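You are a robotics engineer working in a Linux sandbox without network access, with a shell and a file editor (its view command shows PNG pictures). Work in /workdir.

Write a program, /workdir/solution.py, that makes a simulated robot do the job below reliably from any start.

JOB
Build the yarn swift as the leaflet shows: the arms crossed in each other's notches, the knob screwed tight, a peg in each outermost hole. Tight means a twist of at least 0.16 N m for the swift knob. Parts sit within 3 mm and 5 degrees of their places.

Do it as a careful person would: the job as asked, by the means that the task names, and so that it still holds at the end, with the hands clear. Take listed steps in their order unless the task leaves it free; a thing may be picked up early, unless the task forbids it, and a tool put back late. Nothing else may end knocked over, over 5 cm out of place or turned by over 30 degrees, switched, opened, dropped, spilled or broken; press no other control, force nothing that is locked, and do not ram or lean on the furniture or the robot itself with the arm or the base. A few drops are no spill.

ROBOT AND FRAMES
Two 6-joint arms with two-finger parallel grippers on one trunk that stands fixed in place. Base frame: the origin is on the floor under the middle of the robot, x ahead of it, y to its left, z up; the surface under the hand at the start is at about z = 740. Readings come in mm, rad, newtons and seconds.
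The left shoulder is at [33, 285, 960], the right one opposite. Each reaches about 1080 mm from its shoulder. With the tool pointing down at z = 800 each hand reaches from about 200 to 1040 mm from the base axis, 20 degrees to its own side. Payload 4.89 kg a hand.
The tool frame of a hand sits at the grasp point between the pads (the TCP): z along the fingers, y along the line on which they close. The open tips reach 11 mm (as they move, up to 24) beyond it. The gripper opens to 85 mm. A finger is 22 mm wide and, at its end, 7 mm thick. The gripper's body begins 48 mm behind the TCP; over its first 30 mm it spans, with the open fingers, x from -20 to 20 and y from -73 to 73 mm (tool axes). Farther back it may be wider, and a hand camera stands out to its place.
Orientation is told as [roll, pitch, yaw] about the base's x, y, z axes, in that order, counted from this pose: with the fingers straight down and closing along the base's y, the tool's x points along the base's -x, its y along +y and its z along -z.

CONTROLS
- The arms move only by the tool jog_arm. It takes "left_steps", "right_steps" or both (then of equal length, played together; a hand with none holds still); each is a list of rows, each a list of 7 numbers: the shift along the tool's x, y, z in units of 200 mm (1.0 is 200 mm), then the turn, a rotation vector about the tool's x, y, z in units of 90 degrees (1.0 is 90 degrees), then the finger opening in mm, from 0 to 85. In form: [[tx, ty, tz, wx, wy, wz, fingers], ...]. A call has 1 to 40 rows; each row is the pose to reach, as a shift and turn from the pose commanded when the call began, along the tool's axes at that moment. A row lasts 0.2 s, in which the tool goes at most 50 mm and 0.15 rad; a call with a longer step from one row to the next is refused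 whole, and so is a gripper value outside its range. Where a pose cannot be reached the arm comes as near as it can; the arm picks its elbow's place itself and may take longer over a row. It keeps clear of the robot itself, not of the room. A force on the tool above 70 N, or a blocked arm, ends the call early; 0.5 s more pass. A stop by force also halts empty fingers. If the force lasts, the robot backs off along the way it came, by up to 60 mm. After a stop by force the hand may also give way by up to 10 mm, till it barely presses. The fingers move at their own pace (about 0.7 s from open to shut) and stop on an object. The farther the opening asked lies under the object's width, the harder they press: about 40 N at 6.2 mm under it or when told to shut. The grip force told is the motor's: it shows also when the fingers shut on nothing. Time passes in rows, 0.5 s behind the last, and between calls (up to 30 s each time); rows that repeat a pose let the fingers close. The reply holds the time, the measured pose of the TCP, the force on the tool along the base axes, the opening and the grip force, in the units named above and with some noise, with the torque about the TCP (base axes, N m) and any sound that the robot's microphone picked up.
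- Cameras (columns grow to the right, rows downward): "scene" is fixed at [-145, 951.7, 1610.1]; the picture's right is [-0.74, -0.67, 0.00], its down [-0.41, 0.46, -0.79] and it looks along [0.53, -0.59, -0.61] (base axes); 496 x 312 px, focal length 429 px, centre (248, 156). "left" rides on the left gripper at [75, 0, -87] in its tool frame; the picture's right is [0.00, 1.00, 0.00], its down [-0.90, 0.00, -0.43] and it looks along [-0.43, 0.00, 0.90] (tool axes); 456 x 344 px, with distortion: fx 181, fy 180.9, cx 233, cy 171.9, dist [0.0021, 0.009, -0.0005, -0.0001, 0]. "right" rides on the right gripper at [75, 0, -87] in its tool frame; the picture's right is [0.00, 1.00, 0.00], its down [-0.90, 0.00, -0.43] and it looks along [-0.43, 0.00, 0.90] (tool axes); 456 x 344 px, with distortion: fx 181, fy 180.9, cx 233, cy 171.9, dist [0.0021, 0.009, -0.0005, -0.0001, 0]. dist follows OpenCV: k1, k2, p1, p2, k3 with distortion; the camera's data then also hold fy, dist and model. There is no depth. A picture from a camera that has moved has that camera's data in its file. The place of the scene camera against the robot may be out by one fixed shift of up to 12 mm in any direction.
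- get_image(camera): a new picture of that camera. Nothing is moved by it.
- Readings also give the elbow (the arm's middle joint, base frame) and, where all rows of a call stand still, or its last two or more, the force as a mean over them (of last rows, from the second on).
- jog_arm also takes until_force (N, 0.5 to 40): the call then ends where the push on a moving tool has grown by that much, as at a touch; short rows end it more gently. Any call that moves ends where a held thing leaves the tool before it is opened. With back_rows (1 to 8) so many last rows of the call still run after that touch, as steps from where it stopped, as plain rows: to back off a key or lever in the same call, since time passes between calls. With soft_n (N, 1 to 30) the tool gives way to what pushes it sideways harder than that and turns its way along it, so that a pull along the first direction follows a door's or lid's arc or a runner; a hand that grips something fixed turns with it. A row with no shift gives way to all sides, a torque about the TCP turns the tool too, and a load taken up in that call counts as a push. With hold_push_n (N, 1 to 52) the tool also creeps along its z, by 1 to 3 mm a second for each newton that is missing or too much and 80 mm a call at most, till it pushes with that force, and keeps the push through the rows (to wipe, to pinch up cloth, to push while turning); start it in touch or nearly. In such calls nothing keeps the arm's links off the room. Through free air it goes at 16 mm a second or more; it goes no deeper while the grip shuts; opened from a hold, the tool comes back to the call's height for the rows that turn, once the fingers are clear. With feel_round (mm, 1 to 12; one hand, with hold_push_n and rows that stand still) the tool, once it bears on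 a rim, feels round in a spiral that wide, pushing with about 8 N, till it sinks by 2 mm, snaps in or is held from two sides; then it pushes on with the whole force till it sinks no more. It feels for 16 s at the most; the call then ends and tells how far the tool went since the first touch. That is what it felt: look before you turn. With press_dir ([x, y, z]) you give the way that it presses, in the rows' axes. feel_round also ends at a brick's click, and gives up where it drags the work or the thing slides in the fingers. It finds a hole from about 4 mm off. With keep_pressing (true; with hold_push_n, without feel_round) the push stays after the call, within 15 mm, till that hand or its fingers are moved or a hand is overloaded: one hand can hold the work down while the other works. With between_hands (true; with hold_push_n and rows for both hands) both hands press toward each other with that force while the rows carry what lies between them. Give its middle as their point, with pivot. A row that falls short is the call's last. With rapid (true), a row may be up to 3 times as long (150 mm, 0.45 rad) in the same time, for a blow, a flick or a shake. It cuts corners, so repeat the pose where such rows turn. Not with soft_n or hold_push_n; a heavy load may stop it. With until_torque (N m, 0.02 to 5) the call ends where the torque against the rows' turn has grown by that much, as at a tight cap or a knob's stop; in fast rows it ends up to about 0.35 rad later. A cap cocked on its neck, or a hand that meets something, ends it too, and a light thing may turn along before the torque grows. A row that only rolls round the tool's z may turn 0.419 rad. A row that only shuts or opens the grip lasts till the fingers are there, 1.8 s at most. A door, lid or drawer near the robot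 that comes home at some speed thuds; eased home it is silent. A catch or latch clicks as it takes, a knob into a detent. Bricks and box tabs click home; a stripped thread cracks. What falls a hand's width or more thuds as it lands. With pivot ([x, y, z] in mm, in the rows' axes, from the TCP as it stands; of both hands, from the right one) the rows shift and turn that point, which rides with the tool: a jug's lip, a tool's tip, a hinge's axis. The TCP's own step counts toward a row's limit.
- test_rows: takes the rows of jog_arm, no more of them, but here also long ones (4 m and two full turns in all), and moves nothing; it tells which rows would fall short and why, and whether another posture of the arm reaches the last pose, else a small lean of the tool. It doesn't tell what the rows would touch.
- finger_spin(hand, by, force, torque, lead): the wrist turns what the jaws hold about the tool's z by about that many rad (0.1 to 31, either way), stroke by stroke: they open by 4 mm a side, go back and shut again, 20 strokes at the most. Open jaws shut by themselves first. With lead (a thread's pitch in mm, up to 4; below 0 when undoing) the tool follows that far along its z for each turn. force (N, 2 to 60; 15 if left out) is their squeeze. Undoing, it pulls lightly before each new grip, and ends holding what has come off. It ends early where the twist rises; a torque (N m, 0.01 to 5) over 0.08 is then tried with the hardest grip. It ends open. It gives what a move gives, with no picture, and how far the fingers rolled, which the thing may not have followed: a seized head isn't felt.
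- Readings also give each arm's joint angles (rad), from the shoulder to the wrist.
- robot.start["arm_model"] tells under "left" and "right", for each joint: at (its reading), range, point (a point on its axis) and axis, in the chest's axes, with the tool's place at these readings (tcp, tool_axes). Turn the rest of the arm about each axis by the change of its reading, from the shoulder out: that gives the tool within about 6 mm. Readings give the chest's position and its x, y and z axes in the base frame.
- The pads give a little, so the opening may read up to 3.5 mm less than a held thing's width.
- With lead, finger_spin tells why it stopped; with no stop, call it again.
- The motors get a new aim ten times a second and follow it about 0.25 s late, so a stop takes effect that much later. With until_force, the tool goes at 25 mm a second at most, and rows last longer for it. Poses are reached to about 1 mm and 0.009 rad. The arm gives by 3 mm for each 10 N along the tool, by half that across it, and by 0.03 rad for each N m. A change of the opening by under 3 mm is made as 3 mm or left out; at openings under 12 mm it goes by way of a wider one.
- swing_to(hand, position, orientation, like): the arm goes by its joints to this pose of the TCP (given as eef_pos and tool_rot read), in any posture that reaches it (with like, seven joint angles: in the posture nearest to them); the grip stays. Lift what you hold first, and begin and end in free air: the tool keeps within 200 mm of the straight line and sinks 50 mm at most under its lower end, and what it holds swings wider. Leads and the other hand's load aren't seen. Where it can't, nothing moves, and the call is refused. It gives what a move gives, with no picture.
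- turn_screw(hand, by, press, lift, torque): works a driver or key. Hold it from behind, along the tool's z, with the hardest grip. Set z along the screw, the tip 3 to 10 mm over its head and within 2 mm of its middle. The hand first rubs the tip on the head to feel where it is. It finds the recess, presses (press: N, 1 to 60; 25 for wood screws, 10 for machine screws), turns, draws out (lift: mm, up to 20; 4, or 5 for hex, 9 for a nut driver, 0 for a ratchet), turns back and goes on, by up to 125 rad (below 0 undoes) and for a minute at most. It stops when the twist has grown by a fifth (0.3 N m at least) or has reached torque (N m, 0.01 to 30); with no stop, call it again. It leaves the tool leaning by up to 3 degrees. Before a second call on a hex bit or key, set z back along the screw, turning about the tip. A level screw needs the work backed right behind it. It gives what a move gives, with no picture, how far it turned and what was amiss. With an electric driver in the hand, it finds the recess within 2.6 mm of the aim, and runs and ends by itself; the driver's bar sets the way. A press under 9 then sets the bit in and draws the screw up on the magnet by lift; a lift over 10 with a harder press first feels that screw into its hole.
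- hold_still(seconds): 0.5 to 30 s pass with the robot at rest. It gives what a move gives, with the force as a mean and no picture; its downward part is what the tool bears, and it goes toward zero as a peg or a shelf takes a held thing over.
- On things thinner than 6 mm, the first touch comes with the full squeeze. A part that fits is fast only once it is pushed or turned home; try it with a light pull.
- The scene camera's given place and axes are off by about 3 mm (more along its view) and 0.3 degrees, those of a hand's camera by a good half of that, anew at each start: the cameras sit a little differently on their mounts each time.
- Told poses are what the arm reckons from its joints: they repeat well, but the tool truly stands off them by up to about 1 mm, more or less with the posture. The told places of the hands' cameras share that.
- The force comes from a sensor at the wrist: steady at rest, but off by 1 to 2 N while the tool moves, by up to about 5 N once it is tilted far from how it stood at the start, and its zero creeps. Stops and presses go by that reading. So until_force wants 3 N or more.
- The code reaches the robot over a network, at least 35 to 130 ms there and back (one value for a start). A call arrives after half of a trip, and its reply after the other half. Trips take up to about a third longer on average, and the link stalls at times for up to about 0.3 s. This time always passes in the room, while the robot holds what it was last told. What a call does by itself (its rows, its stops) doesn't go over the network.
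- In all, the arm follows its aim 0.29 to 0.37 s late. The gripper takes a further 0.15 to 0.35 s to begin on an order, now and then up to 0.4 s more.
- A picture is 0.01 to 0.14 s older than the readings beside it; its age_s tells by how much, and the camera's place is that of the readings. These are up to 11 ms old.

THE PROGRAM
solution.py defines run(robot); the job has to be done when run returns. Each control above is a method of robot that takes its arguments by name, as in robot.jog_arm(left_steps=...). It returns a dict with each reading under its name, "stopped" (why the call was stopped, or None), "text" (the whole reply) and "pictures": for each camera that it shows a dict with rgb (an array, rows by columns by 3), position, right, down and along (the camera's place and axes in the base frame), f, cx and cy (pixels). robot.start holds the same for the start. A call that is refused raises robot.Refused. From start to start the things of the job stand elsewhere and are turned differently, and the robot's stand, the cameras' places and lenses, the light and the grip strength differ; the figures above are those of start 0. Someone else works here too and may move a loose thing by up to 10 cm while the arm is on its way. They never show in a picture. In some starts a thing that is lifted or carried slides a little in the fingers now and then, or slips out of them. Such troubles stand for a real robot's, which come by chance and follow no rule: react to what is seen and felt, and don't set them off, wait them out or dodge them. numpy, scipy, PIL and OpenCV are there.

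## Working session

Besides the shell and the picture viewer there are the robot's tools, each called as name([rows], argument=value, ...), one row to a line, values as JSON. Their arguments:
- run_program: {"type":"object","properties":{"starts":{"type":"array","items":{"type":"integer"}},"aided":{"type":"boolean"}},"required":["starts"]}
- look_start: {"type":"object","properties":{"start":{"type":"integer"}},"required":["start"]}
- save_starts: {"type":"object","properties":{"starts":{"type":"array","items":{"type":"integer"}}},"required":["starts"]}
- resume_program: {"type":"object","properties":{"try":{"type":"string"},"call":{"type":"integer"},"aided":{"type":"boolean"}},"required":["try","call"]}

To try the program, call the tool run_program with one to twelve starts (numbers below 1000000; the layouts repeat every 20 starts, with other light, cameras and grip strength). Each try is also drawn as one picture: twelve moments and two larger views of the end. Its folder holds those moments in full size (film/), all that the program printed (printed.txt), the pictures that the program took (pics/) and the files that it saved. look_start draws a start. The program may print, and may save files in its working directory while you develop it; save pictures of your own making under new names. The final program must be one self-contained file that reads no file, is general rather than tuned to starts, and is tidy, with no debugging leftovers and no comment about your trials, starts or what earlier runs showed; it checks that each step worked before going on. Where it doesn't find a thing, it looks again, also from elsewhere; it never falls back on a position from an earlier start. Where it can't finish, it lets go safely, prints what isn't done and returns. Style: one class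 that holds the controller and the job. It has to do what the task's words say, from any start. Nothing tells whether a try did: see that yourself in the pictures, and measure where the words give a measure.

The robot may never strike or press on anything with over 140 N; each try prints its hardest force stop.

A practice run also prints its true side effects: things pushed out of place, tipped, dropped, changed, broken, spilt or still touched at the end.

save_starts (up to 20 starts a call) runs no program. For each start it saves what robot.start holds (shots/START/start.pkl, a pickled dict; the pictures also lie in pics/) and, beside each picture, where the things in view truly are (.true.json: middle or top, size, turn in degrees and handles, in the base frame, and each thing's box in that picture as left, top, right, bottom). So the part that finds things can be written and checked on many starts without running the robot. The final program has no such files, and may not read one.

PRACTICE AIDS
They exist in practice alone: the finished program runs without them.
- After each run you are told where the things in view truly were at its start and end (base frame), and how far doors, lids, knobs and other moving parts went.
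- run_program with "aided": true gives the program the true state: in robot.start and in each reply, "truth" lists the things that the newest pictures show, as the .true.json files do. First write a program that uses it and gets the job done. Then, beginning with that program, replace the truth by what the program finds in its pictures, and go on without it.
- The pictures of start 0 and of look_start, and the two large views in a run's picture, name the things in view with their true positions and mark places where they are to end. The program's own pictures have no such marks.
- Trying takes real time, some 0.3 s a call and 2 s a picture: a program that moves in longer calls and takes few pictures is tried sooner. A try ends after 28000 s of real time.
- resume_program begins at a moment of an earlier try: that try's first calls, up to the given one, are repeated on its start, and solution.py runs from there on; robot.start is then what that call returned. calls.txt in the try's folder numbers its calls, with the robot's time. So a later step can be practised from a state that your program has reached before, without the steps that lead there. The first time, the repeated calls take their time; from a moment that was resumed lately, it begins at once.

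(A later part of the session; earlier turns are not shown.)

```bash
cd /workdir && cat src/b_shapes.py && cat dev/hook.py
```

```text
# ---------------------------------------------------------------- the things

def round_pattern(colour, radius, z, inner=0.0):
    spots = np.vstack([ring(r, z, count=24) for r in np.linspace(inner + 3, radius - 3, 4)])
    return [(colour, 1.0, spots), (colour, -1.0, np.vstack([ring(radius + 7, z), ring(radius + 11, z)]))]


def bar_pattern(colour, length, width, z):
    xs, ys = np.arange(4 - length / 2, length / 2, 8), np.arange(4 - width / 2, width / 2, 5)
    return [(colour, 1.0, lattice(xs, ys, [z])),
            (colour, -0.5, lattice(xs, [-width / 2 - 9, width / 2 + 9], [z])),
            (colour, -0.5, lattice(np.outer((-1, 1), length / 2 + np.array([6, 10, 14])).ravel(), ys, [z]))]


def block_pattern(sockets):
    pattern = [(colour, weight / 2, spots) for colour, weight, spots in bar_pattern("brown", 180, 60, 20)]
    for z in (50, 75, 100):
        pattern += [("red", 0.25, lattice(sockets, [-2, 0, 2], [z])),
                    ("red", -0.25, lattice(np.add.outer(sockets, (-22.5, 22.5)).ravel(), [-2, 0, 2], [z]))]
    return pattern


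def leaflet_pattern():
    across = np.arange(-200, 201, 10)
    pattern = [("paper", 0.3, lattice([6], across, [12])), ("paper", -0.3, lattice([-12], across, [0]))]
    for z in (25, 60, 100):
        pattern += [("paper", 0.25, lattice([z / 2], np.r_[across[:4], across[::4], across[-4:]], [z])),
                    ("paper", -0.15, lattice([z / 2], [-230, -220, 220, 230], [z]))]
    return pattern


def slab(length, width, *heights):
    return lattice(np.linspace(-length / 2, length / 2, length // 10 + 1),
                   np.linspace(-width / 2, width / 2, width // 10 + 1), heights)


def thing(colours=(), pieces=(), rims=(), holes=(), spacing=2.5, pattern=None, yaws=(0.0,), bulk=None,
          tilts=(0.0,), axis=(0, 1, 0), quality=0.7, **grasp):
    """What is known of one kind of thing.

    Its look: colours, convex pieces, rims and holes, a pattern to search for at these yaws, and
    the least quality of a true fit. The room it takes (bulk) and the tilts about an axis at which
    it can rest. How it is held: its width, the point that the pads hold, and how far that is beyond the TCP.
    """
    bulk = np.vstack(pieces) if bulk is None else bulk
    return Record(colours=colours, pieces=pieces, rims=rims, holes=holes, spacing=spacing, pattern=pattern, yaws=yaws,
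                  bulk=bulk, middle=(bulk.min(0) + bulk.max(0)) / 2, tilts=tilts, axis=np.array(axis),
                  quality=quality, **grasp)


def bore(radius, low, high, x=0.0):
    return ring(radius, low, x, 24), ring(radius, high, x, 24)


def arm(web, offset):
    ends = [lattice(xs, (-15, 15), (0, 18)) for xs in ((-180, -15.5), (15.5, 180))]
    holes = [bore(5.3, *web)] + [bore(4.1, 0, 18, x) for x in (-160, -130, -100, 100, 130, 160)]
    return thing(["beech"], ends + [lattice((-20, 20), (-15, 15), web)], holes=holes, spacing=4,
                 pattern=bar_pattern("beech", 360, 30, 14), yaws=np.radians(np.arange(0, 180, 2)),
                 bulk=slab(360, 30, 0, 18), tilts=(0, np.pi / 2, np.pi), axis=(1, 0, 0), quality=0.84,
                 width=30, hold=(offset, 0, 9), depth=17.5)


SOCKETS = np.array([-67.5, -22.5, 22.5, 67.5])
LEAFLET = lattice([0], np.arange(-210, 211, 15), np.arange(0, 271, 15))
LEAFLET[:, 0] = LEAFLET[:, 2] / 2
SHAPES = {
    "foot": thing(["green"], [lathe((72, 1.5), (72, 9.2), (70.8, 10.9))], spacing=3,
                  pattern=round_pattern("green", 72, 8, inner=30),
                  bulk=lathe((72, 0), (72, 8), (57, 12), (43, 17), (28, 21), (14, 25), (14, 45), (5, 57), (5, 69), (5, 81), (3, 93)),
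                  quality=0.55, width=28, hold=(0, 0, 35), depth=15),
    "bush": thing(["grey"], [lathe((17.85, 0), (17.85, 12))], [ring(17.85, 12)], [bore(5.3, 0, 12)], 1.5,
                  round_pattern("white", 18, 12, inner=6), tilts=(0, np.pi / 2), quality=0.6,
                  width=36, hold=(0, 0, 6), depth=19.5),
    "washer": thing(["brass"], [lathe((15.9, 0), (15.9, 5))], [ring(15.9, 5)], [bore(5.3, 0, 5)], 1.5,
                    round_pattern("brass", 16, 5, inner=6), tilts=(0, np.pi / 2), quality=0.55,
                    width=32, hold=(0, 0, 2.5), depth=21),
    "knob": thing(["black"], [lathe((9.5, 0), (9.5, 16)), lathe((16.8, 16), (16.8, 25.5), (16.2, 27), (14.8, 28))],
                  spacing=1.5, pattern=round_pattern("black", 17, 24), tilts=(0, 1.14, np.pi / 2, np.pi),
                  width=34, hold=(0, 0, 21.5), depth=13.5),
    "peg": thing(["red"], [lathe((2.5, 0), (3.7, 1.5), (3.7, 17)), lathe((6.7, 16), (6.7, 91)),
                           lathe((6.7, 90), (8.5, 95), (8.5, 100), (5, 104))],
                 spacing=1.5, pattern=bar_pattern("red", 100, 14, 7), yaws=np.radians(np.arange(0, 180, 5)),
                 bulk=np.vstack([ring(7, z, count=8) for z in range(0, 105, 8)]), tilts=(1.55,), quality=0.6,
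                 width=14, hold=(0, 0, 60), depth=15),
    "lower": arm((0, 9), 0),
    "upper": arm((9, 18), 32),
    "block": thing(["brown"], [lattice((-90, 90), (-30, 30), (0, 23))], spacing=3, pattern=block_pattern(SOCKETS),
                   yaws=np.radians(np.arange(0, 180, 3)), bulk=slab(180, 60, 0, 23)),
    "board": thing(pattern=bar_pattern("brown", 210, 70, 8), yaws=np.radians(np.arange(0, 180, 3)), bulk=slab(210, 70, 8)),
    "leaflet": thing(pattern=leaflet_pattern(), yaws=np.radians(np.arange(-30, 31, 2)), bulk=LEAFLET),
}


def shape_of(name):
    return SHAPES[name.split()[0]]


def notch_depth(view, pose):
    """How plainly a notch shows on top of an arm: the steps in lightness at both of its edges."""
    steps = []
    for edge in (-15.5, 15.5):
        spots = lattice(edge + np.arange(-7, 7.1), (-11, -9, 9, 11), [18])
        profile = sample(view.colour, project(view, place(pose, spots)))[:, 0].reshape(-1, 4).mean(1)
        steps.append(np.abs(profile[3:] - profile[:-3]).max())
    return np.mean(steps)


def shows_peg(views, pose):
    """Whether a peg stands at a pose or leans there a little, going by the views that show its shaft."""
    shaft, shares = place(pose, lattice([0], [0], np.arange(30, 96, 4))[:, None] + ring(4, count=6)), []
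    for view in views:
        pixels = project(view, shaft)
        seen = sample(view.clear, pixels).min(1) > 0.99
        if seen.sum() > 5:
            shares.append(likeness(sample(view.colour, pixels)[seen], "red").mean(0).max())
    print("shares", np.round(shares, 2), end=" ")
    return sum(shares) > 0.55 * len(shares)


def resting(shape, where, tilt):
    """The pose of a thing that lies tilted with its middle over a level pose."""
    tilted = pose_of(turn=tilt * shape.axis)
    x, y, _ = place(tilted, shape.middle)
    return where @ pose_of((-x, -y, -place(tilted, shape.bulk)[:, 2].min())) @ tilted


# ======== dev hooks
import pickle as _pk, traceback as _tb
_DROP = globals().get('_DROP', None)
class _Dev(SwiftBuilder):
    n = 0
    def look(self, hand):
        r = self.robot.get_image(camera=hand); picture = r["pictures"][hand]
        tool = self.measured(hand)
        _Dev.n += 1
        pic = dict(picture); pic['rgb'] = cv2.imencode('.png', picture['rgb'])[1]
        who = '/'.join(f.name for f in _tb.extract_stack()[:-1] if f.name in dir(SwiftBuilder) and f.name not in ('build', 'do'))
        _pk.dump(dict(pic=pic, tool=tool, mount=self.mount[hand], told=self.told_mount[hand], hand=hand, opening=self.reading[hand + '_opening'], truth=r.get('truth'),
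                      at=dict(self.at), load=self.load[hand] and dict(vars(self.load[hand])), done=list(self.done), who=who, t=self.reading['t'], aim=self.aim[hand],
                      astray=set(self.astray), table=self.table, holes=self.holes, direction=self.direction), open(f'v{_Dev.n:03d}.pkl', 'wb'))
        print(f'v{_Dev.n}{hand[0]}c{self.robot.calls}', end=' ')
        return make_view(picture, tool, self.mount[hand], self.reading[hand + "_opening"])
    def next_step(self):
        s = super().next_step()
        return None if s == self.robot.plan.get('until') else s
    def do(self, step, again):
        _pk.dump({k: v for k, v in vars(self).items() if k not in ('robot', 'reading')}, open(f's{self.robot.calls:03d}_{step.replace(" ", "")}.pkl', 'wb'))
        print('--', step, 't', self.reading['t'], 'call', self.robot.calls)
        if step == 'tightening' and self.robot.plan.get('skip'):
            holes = [(carrier, side) for carrier in ARMS for side in (-1, 1)]
            self.holes = dict(zip(PEGS, holes)); self.done.add(step); return
        super().do(step, again)
class _Rob:
    def __init__(self, r):
        self._r = r; self.calls = 0; self.start = r.start; self.Refused = r.Refused
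        self.rng = np.random.default_rng(int(abs(r.start['pictures']['left']['rgb'][::7, ::7].astype(int).sum())) if 'left' in (r.start.get('pictures') or {}) else 0)
        self.plan = _DROP(self.rng) if _DROP else {}
    def __getattr__(self, k):
        f = getattr(self._r, k)
        def g(**kw):
            self.calls += 1
            for h in HANDS:
                load = self.b.load[h]
                if k == 'jog_arm' and load and self.plan.get(load.name) and h + '_steps' in kw and len(kw[h + '_steps']) > 5 and 'until_force' not in kw:
                    rows = kw[h + '_steps']; at = max(2, int(self.plan.pop(load.name) * len(rows)))
                    kw[h + '_steps'] = [r[:6] + [load.width + 8 if i >= at else r[6]] for i, r in enumerate(rows[:at + 4])]
                    print('  DROP', load.name, at, len(rows))
                    out = f(**kw); out['stopped'] = 'left the tool'; return out
            out = f(**kw)
            if k != 'test_rows' and (out.get('stopped') and 'until_force' not in kw or 'heard' in out['text'] or 'short' in out['text']):
                print('  !!', self.calls, k, 't', out.get('t'), [l[:150] for l in out['text'].split('\n') if not l.startswith(('left_', 'right_', 't:', 'chest', 'left joints', 'right joints', 'truth', 'strokes', 'fingers'))])
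            return out
        return g
def run(robot):
    import io, contextlib
    with open('log.txt', 'w', buffering=1) as f, contextlib.redirect_stdout(f):
        r = _Rob(robot)
        if globals().get('_STATE'):
            b = _Dev.__new__(_Dev); vars(b).update(_pk.loads(_STATE)); b.robot, b.reading = r, r.start
            b.aim = {h: b.measured(h) for h in HANDS}
        else: b = _Dev(r)
        r.b = b
        try: b.build()
        except Exception: _tb.print_exc(file=f)
        print('END t', b.reading['t'], len(b.done))
    L = open('log.txt').readlines()
    print(' | '.join(l[l.index('SETBACK') + 8:].strip() for l in L if 'SETBACK' in l)[:500], ''.join(l for l in L[-2:] if 'END' in l or 'Error' in l or 'Stopped' in l)[-250:])
```

```bash
cd /workdir && sed -n 1,420p src/c_job.py
```

```text
# ---------------------------------------------------------------- the job

HANDS = ("left", "right")
ARM_BASES = {"left": np.array([60.0, 420.0]), "right": np.array([60.0, -420.0])}
REACH = 860
ELBOW_ROOM = 320
WALL_ROOM = 170
EASY_YAW, GREATEST_YAW = 2.25, 3.0
WRIST_YAWS = np.radians(np.arange(-120, 121, 15))
UPRIGHT = ("foot", "block")
ARMS = ("lower", "upper")
PEGS = tuple(f"peg {number}" for number in range(4))
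SEATS = {"bush": 45, "lower": 57, "upper": 57, "washer": 75, "knob": 88.5}
STEPS = ("foot", *SEATS, "tightening", *PEGS, "last look")
SPINDLE_TOP = 93
KNOB_HOME = 81
THREAD_PITCH = 1.25
KNOB_TORQUE = 0.24
PEG_RADIUS = 160
PEG_DEPTH = 16
GREATEST_LEAN = 0.8
PASSING_OFFSET = -50
TIGHT_PLAY, WIDE_PLAY = 10, 18
TRIES = 8


class Setback(Exception):
    """Something went wrong that a new attempt may mend."""


def usual_hand(name):
    return "left" if name in ("foot", *ARMS) else "right"


def other_hand(hand):
    return HANDS[1 - HANDS.index(hand)]


def spans(hand, places):
    """How far these places are from the base of the hand's arm and from that of the other arm."""
    return [np.linalg.norm(places - ARM_BASES[side], axis=-1) for side in (hand, other_hand(hand))]


def strain(hand, places, margin=0):
    """How far these places lie outside a hand's working area: too far off, or too near the other arm."""
    own, other = spans(hand, places)
    return np.maximum(own - REACH + margin, ELBOW_ROOM + margin - other).clip(0)


def crowding(room):
    """The cost of working with only so much room round the gripper."""
    return 20 * (6 - room).clip(0) + 500 * (room < 1) - np.minimum(room, 30)


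def twisting(tools):
    """The cost of turning the wrist to these tool poses."""
    yaws = np.abs([yaw_of(tool) for tool in tools])
    return 1.5 * yaws + 40 * (yaws > EASY_YAW)


def downward(x, y, z, yaw=0.0, pitch=0.0):
    """A tool pose with the fingers down; a positive pitch raises the camera's side."""
    return level(x, y, z, yaw) @ DOWN @ pose_of(turn=(0, pitch, 0))


def raised(pose, height):
    return pose_of(UP * height) @ pose


def descent(pose):
    """The last part of the way straight down to a pose."""
    return [raised(pose, height) for height in (45, 30, 15, 0)]


def distance(one, other):
    return np.linalg.norm(one[:3, 3] - other[:3, 3])


def angle_between(one, other):
    return np.linalg.norm(turn_of(inverse(one) @ other))


def unlikeness(one, other):
    return distance(one, other) + 100 * angle_between(one, other)


def lean_of(name, held):
    """How far the underside of a held thing is turned from the fingers' direction toward the camera."""
    return np.arctan(-held[2, 0] / held[0, 0]) if name in ARMS else np.arctan2(-held[0, 2], -held[2, 2])


def quarters_of(pose):
    """By how many quarter turns an arm is rolled about its length."""
    return round(np.arctan2(pose[2, 1], pose[2, 2]) / (np.pi / 2))


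def arm_grasp(quarters, offset, flip):
    """In an arm's own frame, a tool pose on the side that is on top when it is rolled so far."""
    shape = SHAPES["lower"]
    upright = pose_of(shape.middle, (-quarters * np.pi / 2, 0, 0))
    return upright @ level(0, 0, 0, flip) @ pose_of((offset, 0, shape.depth + 6 * (quarters % 2))) @ DOWN


def proper_offset(name, quarters):
    """Where along its length an arm is held to be seated or, if it is rolled, to be passed over."""
    return PASSING_OFFSET if quarters else SHAPES[name].hold[0]


def misplacement(name, held):
    """How far from its proper place between the pads a part is held."""
    if name in ARMS:
        return abs(held[0, 3] - proper_offset(name, quarters_of(DOWN @ held)))
    return np.linalg.norm(place(held, shape_of(name).hold) - UP * shape_of(name).depth)


def well_held(name, held):
    """Whether work can go on with this hold, without laying the part down first."""
    return misplacement(name, held) < 19 and -0.3 < lean_of(name, held) < (GREATEST_LEAN + 0.1 if name in PEGS else 0.5)


def between(start, end, share):
    """A pose on the way; the wrist goes round by way of its middle position."""
    first, last = (inverse(level(*pose[:3, 3], yaw_of(pose))) @ pose for pose in (start, end))
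    lean = first @ pose_of(turn=share * turn_of(inverse(first) @ last))
    return level(*(start + share * (end - start))[:3, 3], yaw_of(start) + share * (yaw_of(end) - yaw_of(start))) @ lean


def path(poses, stride, turn):
    """Evenly spaced poses along straight lines through the given ones."""
    steps = []
    for start, end in zip(poses, poses[1:]):
        level_turn = abs(yaw_of(end) - yaw_of(start))
        lean = angle_between(level(0, 0, 0, yaw_of(end) - yaw_of(start)) @ start, end)
        count = int(np.ceil(max(distance(start, end) / stride, 1.1 * np.hypot(level_turn, lean) / turn) - 1e-6))
        steps += [between(start, end, (k + 1) / count) for k in range(count)]
    return steps or [poses[-1]]


def bulk_of(poses):
    """The points that things take up, given their poses by name."""
    return np.vstack([np.empty((0, 3)), *(place(pose, shape_of(name).bulk) for name, pose in poses.items())])


def gap(points, pose, boxes):
    """The least distance from the points to boxes that are given in the frame of a pose; negative inside them."""
    local = place(inverse(pose), points)[:, None]
    outside = np.maximum(boxes[..., 0] - local, local - boxes[..., 1])
    return (np.linalg.norm(outside.clip(0), axis=-1) + outside.max(-1).clip(None, 0)).min(initial=1e3)


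def tips_height(tool, width):
    return place(tool, lattice((-11, 11), (-width / 2, width / 2), [fingertip(width)]))[:, 2].min()


def lifted_clear(tool, width, floor):
    """Keeps the finger tips above a floor, first by sliding the pads along what they hold."""
    slope, sunk = tool[2, 0], max(0, floor - tips_height(tool, width))
    tool = tool @ pose_of((np.clip(sunk * slope / (slope ** 2 + 1e-3), -8, 8), 0, 0))
    return raised(tool, max(0, floor - tips_height(tool, width)))


def grasps(name, pose):
    """The tool poses that would hold a thing that lies at a pose."""
    shape, tilt = shape_of(name), tilt_of(pose)
    if name in ARMS:
        offsets = (proper_offset(name, quarters_of(pose)), -70, 70, -100, 100)
        return [pose @ arm_grasp(quarters_of(pose), offset, flip) for offset in offsets for flip in (0, np.pi)]
    if np.sin(tilt) < 0.15:
        yaws, pitches = WRIST_YAWS, (0, 0.12, 0.25, 0.45) if tilt < 1 else (0, GREATEST_LEAN)
    else:
        yaws = np.arctan2(pose[1, 2], pose[0, 2]) + np.array([0, np.pi])
        pitches = np.unique(np.clip((-0.4, 0, 0.4, GREATEST_LEAN), -tilt, tilt))
    hold, floor = place(pose, shape.hold), max(TABLE + 0.8, place(pose, shape.bulk)[:, 2].min() - 2.5)
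    shifts = (0, -14, 14, -32, 32) if name in PEGS and tilt > 1 else (0, -7, 7)
    variants = [(shift, floor) for shift in shifts] + [(0, max(floor, hold[2] - 4))]
    tools = [(level(*hold, yaw) @ downward(shift, 0, 0, 0, pitch) @ pose_of(-UP * shape.depth), lowest)
             for yaw, pitch, (shift, lowest) in product(yaws, pitches, variants)]
    return [lifted_clear(tool, shape.width, lowest) for tool, lowest in tools]


def awkwardness(name, pose, tools):
    """The cost of the hold that each of these grasps gives on a thing at a pose."""
    shape, costs = shape_of(name), []
    for held in (inverse(tool) @ pose for tool in tools):
        lean, off = abs(lean_of(name, held)), misplacement(name, held)
        grazed = name not in PEGS and place(held, shape.hold)[2] > fingertip(shape.width) - 0.5
        costs.append(100 * min(lean, 0.3) + 60 * lean + 2 * min(off, 10) + 0.3 * off + 200 * grazed + 40 * (not well_held(name, held)))
    return np.array(costs)


class SwiftBuilder:
    def __init__(self, robot):
        self.robot, self.reading = robot, robot.start
        self.aim = {hand: self.measured(hand) for hand in HANDS}
        self.opening = dict.fromkeys(HANDS, 85.0)
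        self.told_mount = {hand: inverse(self.aim[hand]) @ camera_pose(robot.start["pictures"][hand]) for hand in HANDS}
        self.mount = dict(self.told_mount)
        self.calibrated = set()
        self.load = dict.fromkeys(HANDS)
        self.at = {}
        self.astray = set()
        self.done = set()
        self.table = self.wall = self.clutter = self.direction = None
        self.holes = {}
        self.failed_grasps = []

    # ---- moving

    def measured(self, hand):
        pose = pose_of(self.reading[hand + "_eef_pos"])
        pose[:3, :3] = Rotation.from_euler("xyz", self.reading[hand + "_tool_rot"]).as_matrix()
        return pose @ DOWN

    def rows(self, hand, poses):
        """The rows that lead through the poses; their turns go on past a half turn without a jump."""
        rows, turn = [], np.zeros(3)
        for pose in poses:
            shift, last = inverse(self.aim[hand]) @ pose, turn
            turn = turn_of(shift)
            if turn @ last < -4:
                turn *= 1 - 2 * np.pi / np.linalg.norm(turn)
            rows.append(np.r_[shift[:3, 3] / 200, turn / (np.pi / 2), self.opening[hand]].tolist())
        return {hand + "_steps": rows}

    def move(self, hand, *poses, opening=None, stride=45, **options):
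        """Moves a hand straight through the poses. Returns whether it got there."""
        if opening is not None:
            self.opening[hand] = opening
        steps = path([self.aim[hand], *poses], stride, 0.145) + [poses[-1]] if poses else [self.aim[hand]]
        for first in range(0, len(steps), 40):
            batch = steps[first:first + 40]
            self.reading = self.robot.jog_arm(**self.rows(hand, batch), **options)
            now = self.measured(hand)
            arrived = not self.reading["stopped"] and distance(now, batch[-1]) < 6
            self.aim[hand] = between(batch[-1], now, 0.35 if poses and not options else 0) if arrived else now
            self.check_hold(hand)
            if not arrived:
                return False
        return True

    def holds(self, hand, width):
        return "left the tool" not in (self.reading["stopped"] or "") and abs(self.reading[hand + "_opening"] - width + 1) < 4

    def check_hold(self, hand):
        load = self.load[hand]
        if load and not self.holds(hand, load.width):
            self.load[hand], self.at[load.name] = None, self.aim[hand] @ load.pose
            self.astray.add(load.name)
            raise Setback(f"the {load.name} is not in the fingers")

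    def feel(self, hand, pose, force):
        """Moves gently to a pose and returns how far short of it something was touched."""
        self.move(hand, pose, stride=5, until_force=force)
        return distance(self.measured(hand), pose)

    def follows(self, hand, poses):
        """Whether the arm can take the hand through these poses."""
        steps = path([self.aim[hand], *poses], 300, 0.9)
        return "fall short" not in self.robot.test_rows(**self.rows(hand, steps))["text"]

    def reaches(self, hand, pose, above=0):
        """Whether the hand can come down to a pose from that far above it."""
        wrist = place(pose, (0, 0, -140))[:2]
        own, other = spans(hand, wrist)
        if abs(yaw_of(pose)) > GREATEST_YAW or own > REACH + 60 or other < ELBOW_ROOM - 15 or wrist[0] > self.wall - WALL_ROOM:
            return False
        self.make_way(hand)
        start = self.aim[hand]
        return self.follows(hand, [raised(start, max(0, min(pose[2, 3] + above, 920) - start[2, 3])), raised(pose, above), pose])

    def obstacles(self, *ignored):
        return bulk_of({name: pose for name, pose in self.at.items() if name not in self.astray.union(ignored)})

    def clearance(self, hand, poses, points, opening=None):
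        """How near the hand with its load, or an empty one at this opening, comes to the points at any of the poses."""
        load, least = None if opening else self.load[hand], 100.0
        boxes = gripper_boxes(load.width if load else opening or self.opening[hand])
        if load:
            bulk = shape_of(load.name).bulk
            hull = np.stack([bulk.min(0), bulk.max(0)], -1)[None]
        for pose in poses:
            near = points[np.linalg.norm(points[:, :2] - pose[:2, 3], axis=1) < 330]
            least = min(least, gap(near, pose, boxes), gap(near, pose @ load.pose, hull) if load else least)
        return least

    def rooms(self, hand, poses, points, opening=None):
        return np.array([self.clearance(hand, descent(pose), points, opening) for pose in poses])

    def headroom(self, hand, pose):
        """How far the finger tips and the load are above the table at a pose."""
        load = self.load[hand]
        lowest = place(pose @ load.pose, shape_of(load.name).bulk)[:, 2].min() if load else np.inf
        return min(lowest, tips_height(pose, load.width if load else self.opening[hand])) - TABLE

    def route(self, hand, goal):
        """The lowest way to a pose that keeps clear of all that is known: up, across and down."""
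        start, points, ways = self.aim[hand], self.obstacles(), []
        if np.linalg.norm((goal - start)[:2, 3]) + 100 * angle_between(start, goal) < 6:
            return [goal]
        low, high = sorted((start[2, 3], goal[2, 3]))
        for height in np.r_[np.arange(high, max(high + 1, 1090), 20), np.arange(high - 20, low, -20)]:
            first, last = (raised(pose, max(0, height - pose[2, 3])) for pose in (start, goal))
            turned, moved = last.copy(), first.copy()
            turned[:3, 3], moved[:3, 3] = first[:3, 3], last[:3, 3]
            for across in ([first, last], [first, turned, last], [first, moved, last]):
                steps = path(across, 20, 0.1)
                room = min(self.clearance(hand, steps, points), *(self.headroom(hand, step) for step in steps))
                if room <= 14:
                    ways.append((room, across + [goal]))
                elif self.follows(hand, across + [goal]):
                    return across + [goal]
        for room, way in sorted(ways, key=lambda way: -way[0]):
            if room > 1 and self.follows(hand, way):
                return way
        raise Setback(f"the {hand} hand has no clear way")

    def travel(self, hand, goal, opening=None):
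        self.make_way(hand)
        if not self.move(hand, *self.route(hand, goal), opening=opening):
            raise Setback(f"the {hand} hand was held up on its way")

    def park(self, hand):
        rest = downward(330, ARM_BASES[hand][1] * 1.45, 1040)
        if distance(self.aim[hand], rest) > 20:
            self.move(hand, *self.route(hand, rest))

    def make_way(self, hand):
        self.park(other_hand(hand))

    def choose(self, hand, poses, points, above, costs=0.0, opening=None):
        """Of several tool poses, one in reach with room round it that takes little turning, and that room."""
        room = self.rooms(hand, poses, points, opening)
        turning = np.abs([yaw_of(pose) - yaw_of(self.aim[hand]) for pose in poses])
        for index in np.argsort(costs + 1.5 * turning + twisting(poses) + crowding(room))[:90]:
            if self.reaches(hand, poses[index], above):
                return poses[index], room[index]
        raise Setback(f"a place is out of the {hand} hand's reach")

    # ---- seeing

    def look(self, hand):
        picture = self.robot.get_image(camera=hand)["pictures"][hand]
        return make_view(picture, self.measured(hand), self.mount[hand], self.reading[hand + "_opening"])

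    def without(self, view, names):
        for name in set(names) & set(self.at) - self.astray:
            view = masked(view, shape_of(name).pieces, self.at[name])
        return view

    def survey(self, rows=(430, 640), height=1100):
        """Pictures of the whole table from both hands."""
        views = []
        for hand in HANDS:
            self.move(hand, raised(self.aim[hand], max(0, 1040 - self.aim[hand][2, 3])))
        for x in rows:
            for hand, y in sorted((("left", 250), ("right", -280)), key=lambda stand: abs(self.aim[stand[0]][1, 3] - stand[1] * 2), reverse=True):
                self.move(hand, downward(x, y, height), opening=85)
                views.append(self.look(hand))
        return views

    def circle(self, hand, x, y, stations):
        """Pictures of a place from all round; a station is a yaw, a height and a step toward the camera."""
        views = []
        for yaw, height, step in stations:
            goals = (downward(x, y, TABLE + height + extra, yaw) @ pose_of((step, 0, 0)) for extra in (0, 40, 80))
            goal = next((goal for goal in goals if self.clearance(hand, [goal], self.obstacles(), 85) > 10), None)
            if goal is not None and self.reaches(hand, goal):
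                self.travel(hand, goal, opening=85)
                views.append(self.look(hand))
        return views

    def inset(self, points):
        """How far inside the table's edges the points lie."""
        return -(points[..., :2] @ self.table[:, :2].T + self.table[:, 2]).max(-1)

    def spot(self, views, name, middle=(600, 0), span=(400, 680), z=TABLE, avoid=(), false_leads=()):
        """The best match for a thing on the table: its rough pose and the score."""
        shape = shape_of(name)
        pattern = block_pattern(SOCKETS[[PEGS.index(peg) for peg in self.in_block()]]) if name == "block" and self.in_block() else shape.pattern
        found = match(views, pattern, shape.yaws, middle, np.array(span), z, cell=2.0 if shape.spacing < 2 else 3.0)
        score = found.score.ravel() - 0.02 * (30 - self.inset(found.places)).clip(0) - (found.places[:, 0] > self.wall - WALL_ROOM + 20)
        if "leaflet" in self.at:
            behind = place(inverse(self.at["leaflet"]), found.places)
            score -= np.where(np.abs(behind[:, 1]) < 220, 1.0, 0.003 * behind[:, 0]) * (behind[:, 0] > 0)
        for other in set(avoid) & set(self.at):
            score -= (np.abs(place(inverse(self.at[other]), found.places)[:, :2]) < (shape_of(other).bulk[:, 0].max(), 28)).all(1)
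        for lead in false_leads:
            score -= np.linalg.norm(found.places[:, :2] - lead, axis=1) < 50
        best = score.argmax()
        return Record(pose=level(*found.places[best], found.yaw.ravel()[best]), score=score[best])

    def take_stock(self):
        """Finds the table and everything on it, from further places too if something is missing."""
        views, xs, ys = [], np.arange(150, 1100, 5.0), np.arange(-900, 900, 5.0)
        places = lattice(xs, ys, [TABLE])[:, :2]
        for rows, height in (((430, 640), 1100), ((530, 740), 1060), ((360, 600), 1140)):
            views += self.survey(rows, height)
            bare = np.max([chart([view], "table", TABLE, xs, ys)[0] for view in views], axis=0) > 0.5
            top = places[cv2.morphologyEx(bare.astype(np.uint8), cv2.MORPH_OPEN, np.ones((7, 7))).ravel() > 0]
            self.table, self.wall, self.at, missing = ConvexHull(top).equations, top[:, 0].max(), {}, []
            for name in ("leaflet", "foot", *ARMS, "block", "board", "bush", "washer", "knob"):
                found = self.spot(views, name, z=TABLE + 16 * (name == "washer"), avoid={"upper": ["lower"], "board": ["block"]}.get(name, ()))
                if found.score > 0.5:
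                    self.at[name] = found.pose
                elif name != "board":
                    missing.append(name)
            if not missing:
                break
        else:
            raise Setback("not found: " + ", ".join(missing))
        self.at.update({peg: self.socket(peg) for peg in PEGS})
        if np.less(*(max(notch_depth(view, self.at[name]) for view in views) for name in ARMS)):
            self.at["lower"], self.at["upper"] = self.at["upper"], self.at["lower"]
        covered = places[~bare.ravel()]
        self.clutter = covered[cKDTree(self.obstacles()[:, :2]).query(covered)[0] > 20]

    def socket(self, peg):
        return level(*place(self.at["block"], (SOCKETS[PEGS.index(peg)], 0, 7)))
```

```bash
cd /workdir && sed -n 420,760p src/c_job.py
```

```text
        return level(*place(self.at["block"], (SOCKETS[PEGS.index(peg)], 0, 7)))

    def in_block(self):
        return [peg for peg in PEGS if peg in self.at and peg not in self.astray and distance(self.at[peg], self.socket(peg)) < 5]

    def note(self, name, pose):
        """Keeps a thing's new pose; what stands on it goes along."""
        riders = self.in_block() if name == "block" else self.done & set(self.at) - {name} if name == "foot" else []
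        if name == "block":
            pose = pose @ level(0, 0, 0, np.pi * round((yaw_of(self.at[name]) - yaw_of(pose)) / np.pi))
        if name == "foot":
            pose = level(*pose[:2, 3], TABLE)
        for rider in riders:
            self.at[rider] = pose @ inverse(self.at[name]) @ self.at[rider]
        self.at[name] = pose
        self.astray.discard(name)

    def in_front_of(self, name, z):
        """The things that may hide a thing whose underside is at this height, or be taken for it."""
        if name == "block":
            return self.in_block() + list(self.cross())
        alike = ARMS if name in ARMS else PEGS if name in PEGS else ()
        above = [part for part in self.done if part in self.at and self.at[part][2, 3] > z + 3]
        return {*alike, *above} - {name}

    def measure(self, view, name):
        """Fits a thing that is about where it was to a view. Returns False if the view shows that it is not."""
        shape, pose = shape_of(name), self.at[name]
        whole, view = view, self.without(view, self.in_front_of(name, place(pose, shape.bulk)[:, 2].min()))
        if len(outline(view, shape, pose)[0]) < 0.35 * len(outline(whole, shape, pose)[0]):
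            print(name, "hidden")
            return True
        flat = name not in UPRIGHT and tilt_of(pose) < 0.02 and pose[2, 3] < TABLE + 17
        spread = (4, 4, 4 * flat, 0, 0, 0.04)
        shifts = (0, -8, 8) if name in ARMS else (0,)
        found = best_fit([view], shape, [pose @ pose_of((shift, 0, 0)) for shift in shifts], spread, 7)
        print(name, "measured", np.round(found.pose[:3, 3], 1), round(found.quality, 2))
        if found.quality < shape.quality:
            return False
        if flat:
            pose, eye = found.pose, view.camera[:3, 3]
            support = min((TABLE, TABLE + 8, TABLE + 16), key=lambda z: abs(z - pose[2, 3]))
            pose[:3, 3] += (pose[:3, 3] - eye) * (support - pose[2, 3]) / (pose[2, 3] - eye[2])
            found = fit([view], shape, pose, (2, 2, 0, 0, 0, 0.04), 3)
        self.note(name, found.pose)
        return True

    def afloat(self, name, pose):
        """Whether a thing at this pose would be sunk in the table or have nothing to rest on."""
        bulk = place(pose, shape_of(name).bulk)
        height = bulk[:, 2].min() - TABLE
        return height < -5 or height > 6 and cKDTree(self.obstacles(name)).query(bulk)[0].min() > 9

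    def leads(self, views, name, heights, *area, **options):
        """For each height at which a thing may lie, the views of what is there and its best match; best first."""
        leads = []
        for z in TABLE + np.array((0,) if name in UPRIGHT else heights):
            clear = [self.without(view, self.in_front_of(name, z)) for view in views]
            leads.append(Record(views=clear, **vars(self.spot(clear, name, *area, z, **options))))
        return sorted(leads, key=lambda lead: -lead.score)

    def identify(self, views, name, near):
        """The best fit for a thing close to a place, however it lies and whatever it lies on."""
        shape, fits = shape_of(name), []
        shifts = (0, -12, 12, -24, 24) if name in ARMS else (0, -5, 5) if name in PEGS else (0,)
        for lead in self.leads(views, name, (0, 9, 18, 36, 57, 66, 75), near, 60)[:3]:
            if name in UPRIGHT:
                fits += [fit([view], shape, lead.pose, (4, 4, 0, 0, 0, 0.05), 6) for view in lead.views]
                continue
            for tilt in shape.tilts:
                turns = [0] if np.sin(tilt) < 0.1 else (0, np.pi) if name in ARMS + PEGS else np.arange(12) * np.pi / 6
                for turn, shift, lean in product(turns, shifts, (0, 0.15)):
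                    found = fit(lead.views, shape, resting(shape, lead.pose @ level(shift, 0, 0, turn), tilt), (4, 4, 4, lean, lean, 0.15), 6)
                    found.quality -= 0.07 * (lean > 0) + 0.25 * self.afloat(name, found.pose)
                    fits.append(found)
        found = max(fits, key=lambda found: found.quality)
        print(name, "identified", np.round(found.pose[:3, 3], 1), np.round(found.pose[:3, 2], 2), round(found.quality, 2))
        return found

    def search(self, name):
        """Looks for a thing that has left its place: round there, under the cross, and all over the table."""
        self.astray.add(name)
        last = self.at[name][:2, 3]
        for stage in ("near", "table", "under"):
            hand = self.nearest_hand(last)
            if stage == "under" and (name == "foot" or not self.turn_cross(hand, lambda turn: 40 * min(abs(turn), 0.5))):
                break
            views = self.survey((360, 540, 720)) if stage == "table" else self.circle(hand, *last, [(0, 280, 30), (1.2, 280, 30)])
            if views and stage == "near" and self.mounted_arms():
                self.find_arm(views[-1], self.mounted_arms()[-1])
            area, false_leads = ((600, 0), (400, 680)) if stage == "table" else (last, 240), []
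            while views and len(false_leads) < (4 if stage == "table" else 2):
                lead = self.leads(views, name, (0, 18, 72), *area, false_leads=false_leads)[0]
                print(name, "searched", stage, np.round(lead.pose[:3, 3]), round(float(lead.score), 2))
                if lead.score < (0.25 if stage == "table" else 0.45):
                    break
                near, height = lead.pose[:2, 3], 200 if name in ARMS else 150
                close = self.circle(self.nearest_hand(near), *near, [(yaw, height, 0) for yaw in (1.8, 0, -1.8)])
                found = self.identify(close or views, name, near)
                if found.quality > 0.8 * shape_of(name).quality:
                    return self.note(name, found.pose)
                false_leads.append(near)
            if name in PEGS and shows_peg(views, self.socket(name)):
                return self.note(name, self.socket(name))
        raise Setback(f"the {name} was not found")

    def nearest_hand(self, xy):
        """A calibrated hand that can look at a place."""
        return min(self.calibrated or HANDS, key=lambda hand: np.linalg.norm(xy - ARM_BASES[hand]))

    def calibrate(self, hand):
        """Finds how the hand's camera really sits, from views of the foot's rim all round."""
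        shape = SHAPES["foot"]
        self.locate(hand, "foot")
        x, y, _ = self.at["foot"][:3, 3]
        views = self.circle(hand, x, y, ((0, 135, 0), (-1.7, 135, 0), (-1.7, 250, -30), (1.7, 250, 40), (1.7, 135, 0)))
        if len(views) < 3:
            raise Setback(f"the {hand} hand cannot go round the foot")
        edges = [find_edges(view, shape, fit([view], shape, self.at["foot"], (5, 5, 3, 0, 0, 0), 8).pose, 2) for view in views]

        def mount(change):
            return self.told_mount[hand] @ pose_of(change[:3], change[3:6])

        def residuals(change):
            for edge in edges:
                edge.view.camera = edge.view.tool @ mount(change)
            return np.concatenate([misses(edge, level(x + change[6], y + change[7], TABLE)) - change[8] for edge in edges])

        change, spread = np.zeros(9), np.array([2, 2, 3, 0.004, 0.004, 0.004, 5, 5, 0.2])
        weight = 0.1 * np.concatenate([edge.weight for edge in edges])
        for tolerance in (5, 1.5):
            change = solve(residuals, weight, spread, change, tolerance)
        if np.percentile(np.abs(residuals(change)), 75) > 0.8:
            raise Setback(f"the {hand} camera's views of the foot do not agree")
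        self.mount[hand] = mount(change)
        self.calibrated.add(hand)
        self.note("foot", level(x + change[6], y + change[7], TABLE))

    def find_foot(self, view):
        """Measures the foot in a view. Returns whether it is about where it was."""
        found = fit([self.without(view, self.in_front_of("foot", TABLE))], SHAPES["foot"], self.at["foot"], (3, 3, 0, 0, 0, 0), 6)
        print("foot seen", np.round(found.pose[:2, 3], 1), round(found.quality, 2))
        if found.quality < SHAPES["foot"].quality:
            return False
        self.note("foot", found.pose)
        return True

    def find_arm(self, view, name):
        """Measures how far an arm on the spindle has turned. Returns whether it was made out."""
        view = self.without(view, self.done - {"foot", "bush", name})
        hub = level(*self.at["foot"][:2, 3], TABLE + SEATS[name], yaw_of(self.at[name]))
        widest = 45 if "upper" in self.done else 90
        for turn in sorted(np.radians(np.arange(-widest, widest, 3)), key=abs):
            found = fit([view], SHAPES[name], hub @ level(0, 0, 0, turn), (0.7, 0.7, 0.4, 0.003, 0.006, 0.05), 6)
            if found.quality > 0.85 * SHAPES[name].quality:
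                print(name, "seen", np.round((found.pose - hub)[:3, 3], 1), round(np.degrees(yaw_of(inverse(hub) @ found.pose)), 1), round(found.quality, 2))
                self.at.update(self.cross(yaw_of(inverse(hub) @ found.pose)))
                self.at[name] = found.pose
                return True
        return False

    def mounted_arms(self):
        return [name for name in ARMS if name in self.done]

    def swing(self, turn):
        """The motion of a turn about the spindle."""
        hub = level(*self.at["foot"][:3, 3])
        return hub @ level(0, 0, 0, turn) @ inverse(hub)

    def cross(self, turn=0.0):
        """The poses that the arms on the spindle and their pegs would have after a turn."""
        return {part: self.swing(turn) @ self.at[part] for part in ARMS + PEGS if part in self.done}

    def check_load(self, hand):
        """Finds where the load sits in the fingers. Returns the view without it."""
        view, load = self.look(hand), self.load[hand]
        shape, pads = shape_of(load.name), view.tool @ pose_of((0, 0, 15))
        pose = view.tool @ load.pose
        found = fit([view], shape, pose, (0.8, 1, 3, 0.003, 0.015, 0.003), 3, pads)
        slides = [pose_of((x, 0, z), (0, lean, 0)) for x, z in ((0, 0), (-3, 0), (3, 0), (0, 5)) for lean in (0, -0.1, 0.1)]
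        slid = best_fit([view], shape, [pads @ slide @ inverse(pads) @ pose for slide in slides], (3, 1, 4, 0.06, 0.1, 0.01), 3, pads)
        print(load.name, "in hand", np.round((inverse(view.tool) @ found.pose)[:3, 3] - load.pose[:3, 3], 1), round(found.quality, 2),
              np.round((inverse(view.tool) @ slid.pose)[:3, 3] - load.pose[:3, 3], 1), np.round(np.degrees((inverse(view.tool) @ slid.pose)[:2, 2]), 1), round(slid.quality, 2))
        if slid.quality > found.quality + (0.025 if load.name in ARMS else 0.1):
            found = slid
        load.pose, load.quality = inverse(view.tool) @ found.pose, found.quality
        return masked(view, shape.pieces, found.pose)

    # ---- handling

    def beside(self, name, *ignored):
        """The points of other things that the fingers could meet in grasping a thing."""
        points = self.obstacles(name, *ignored)
        return points[points[:, 2] > place(self.at[name], shape_of(name).bulk)[:, 2].min() + 2]

    def rated_grasps(self, name):
        """The grasps on a thing and their costs; those that have failed before cost more."""
        tools = grasps(name, self.at[name])
        failures = [sum(unlikeness(tool, failed) < 5 for failed in self.failed_grasps) for tool in tools]
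        return tools, awkwardness(name, self.at[name], tools) + 60 * np.array(failures)

    def prospects(self, name):
        """The grasps on a thing, their costs, and the room that all but the cross leaves them."""
        tools, costs = self.rated_grasps(name)
        room = self.rooms(usual_hand(name), tools, self.beside(name, *self.cross()), shape_of(name).width + TIGHT_PLAY)
        return tools, costs + twisting(tools), room

    def hand_for(self, name):
        """The hand on the thing's usual side, unless the other one reaches a much better grasp."""
        tools, costs, room = self.prospects(name)
        offers = [(cost + 100 * (hand != usual_hand(name)), hand, tool) for hand in HANDS for tool, cost in zip(tools, costs + crowding(room))]
        for _, hand, tool in sorted(offers, key=lambda offer: offer[0]):
            if self.reaches(hand, tool, 100):
                return hand
        self.astray.add(name)
        raise Setback(f"the {name} is out of reach")

    def locate(self, hand, name):
        """Measures a thing from above and then from close by. Returns the grasp that the hand ends over."""
        width = shape_of(name).width
        for _ in range(7):
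            sought = "block" if name in self.in_block() else name
            for close, height in enumerate((130, 75 if name == "foot" else 62 if sought == "block" else 45)):
                before = self.at[name]
                tools, costs = self.rated_grasps(name)
                grasp, room = self.choose(hand, tools, self.beside(name), 100, costs, width + TIGHT_PLAY)
                print("grasp", np.round(grasp[:3, 3]), round(yaw_of(grasp), 2), round(lean_of(name, inverse(grasp) @ before), 2), round(room, 1), end=" ")
                if close and (room < 6 or not well_held(name, inverse(grasp) @ before)) and self.uncover(hand, name):
                    break
                if close and room < 1 and name == "washer" and "upper" in self.done and self.prospects(name)[2].max() > 1:
                    self.take_off("upper")
                    break
                if close and room < -5:
                    self.astray.add(name)
                    raise Setback(f"there is no room to grasp the {name}")
                self.travel(hand, raised(grasp, height), width + (WIDE_PLAY if room > 10 else TIGHT_PLAY))
                if not self.measure(self.look(hand), sought):
                    self.search(sought)
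                    break
            else:
                shift = (self.at[name] - before)[:3, 3]
                if np.linalg.norm(shift[:2]) < 5:
                    return min(grasps(name, self.at[name]), key=lambda tool: unlikeness(tool, pose_of(shift) @ grasp))
        raise Setback(f"the {name} could not be got at")

    def uncover(self, hand, name):
        """Turns the cross if that allows a much better grasp on a thing. Returns whether it did."""
        if not self.mounted_arms():
            return False
        tools, costs, room = self.prospects(name)
        costs += [1000 * (free < -5 or not self.reaches(hand, tool, 100)) for tool, free in zip(tools, room)]

        def merit(turn):
            left = self.rooms(hand, tools, bulk_of(self.cross(turn)), shape_of(name).width + TIGHT_PLAY)
            return -0.1 * (costs + crowding(np.minimum(room, left))).min()

        return self.turn_cross(hand, merit)

    def take_off(self, name):
        """Lifts a part off the spindle again and lays it aside."""
        self.done.remove(name)
        hand = self.hand_for(name)
        self.pick(hand, name)
        self.put_down(hand)

    def turn_cross(self, hand, merit):
        """Leads the cross round to the turn of most merit that nothing blocks. Returns whether it did."""
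        arms = self.mounted_arms()
        if not arms:
            return False
        others, merits = cKDTree(self.obstacles(*self.done)), {0.0: merit(0.0) + 3}
        for side in (-1, 1):
            for turn in side * np.arange(0.1, 1.2, 0.1):
                room = others.query(bulk_of(self.cross(turn)))[0].min()
                if room < 9:
                    break
                merits[turn] = merit(turn) - abs(turn) - 0.5 * max(0, 18 - room)
        turn = max(merits, key=merits.get)
        print("turn cross", round(turn, 2), round(merits[0], 1), round(merits[turn], 1))
        if not turn:
            return False
        for _ in range(2):
            forks = [self.at[name] @ level(side * 80, 0, 0, flip) @ pose_of(UP * 29) @ DOWN
                     for name, side, flip in product(arms, (-1, 1), (0, np.pi))]
            costs = np.array([100.0 * (abs(yaw_of(fork) + turn) > EASY_YAW) for fork in forks])
            fork, _ = self.choose(hand, forks, self.obstacles(*arms), 70, costs, 48)
            self.travel(hand, raised(fork, 70), 48)
            self.find_swift(hand, self.look(hand), arms[-1])
        if self.feel(hand, fork, 4) < 3:
            self.move(hand, opening=33)
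            self.move(hand, *(self.swing(share * turn) @ fork for share in np.linspace(0.1, 1, 10)), until_force=8)
            self.at.update(self.cross(yaw_of(self.aim[hand]) - yaw_of(fork)))
            self.move(hand, opening=48)
        self.move(hand, raised(self.aim[hand], 70))
        self.find_swift(hand, self.look(hand), arms[-1])
        return True

    def grip(self, hand, name, pose, grasp):
        """Feels its way into a grasp on a thing at a pose and shuts the fingers. Returns whether they hold it."""
        start, opening = self.aim[hand], self.opening[hand]
        if self.feel(hand, grasp, 6) < 3:
            self.move(hand, opening=0)
            held = inverse(grasp) @ pose
            held[::2, 3] = (inverse(self.measured(hand)) @ pose)[::2, 3]
            width = 18 if name in ARMS and quarters_of(DOWN @ held) % 2 else shape_of(name).width
            if self.holds(hand, width):
                self.load[hand] = Record(name=name, pose=held, width=width, quality=1.0)
                return True
            self.move(hand, opening=opening)
        self.move(hand, start)
        return False

    def pick(self, hand, name):
        grasp = self.locate(hand, name)
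        self.move(hand, raised(grasp, self.aim[hand][2, 3] - grasp[2, 3]))
        if not self.grip(hand, name, self.at[name], grasp):
            self.astray.add(name)
            self.failed_grasps.append(grasp)
            raise Setback(f"the fingers did not get hold of the {name}")
        del self.at[name]
        self.move(hand, raised(self.aim[hand], 24), stride=8)
        self.draw_out(hand)

    def draw_out(self, hand):
        """Shifts the load level, out from under whatever is in the way of lifting it."""
        start, points = self.aim[hand], self.obstacles()
        needed = min(8, self.clearance(hand, [start], points) - 1)
        for shift in np.vstack([np.zeros(3), *(ring(radius, count=12) for radius in range(30, 241, 30))]):
            way = [pose_of(shift) @ start, pose_of(shift + 70 * UP) @ start]
            if self.clearance(hand, path([start, *way], 12, 1), points) > needed and self.follows(hand, way):
                print("draw out", shift.round())
                if shift.any():
                    self.move(hand, way[0], stride=15)
                return

    def pass_over(self, giver):
        """Hands a rolled arm to the other hand, which takes it a quarter turn nearer to upright."""
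        load, taker = self.load[giver], other_hand(giver)
        quarters, side = quarters_of(DOWN @ load.pose), np.sign(ARM_BASES[giver][1])
        taking = load.pose @ arm_grasp(quarters - np.sign(quarters), PASSING_OFFSET, np.pi * (load.pose[0, 0] < 0))
        roll = pose_of(turn=(np.copysign(np.pi / 4, taking[1, 2]), 0, 0))
```

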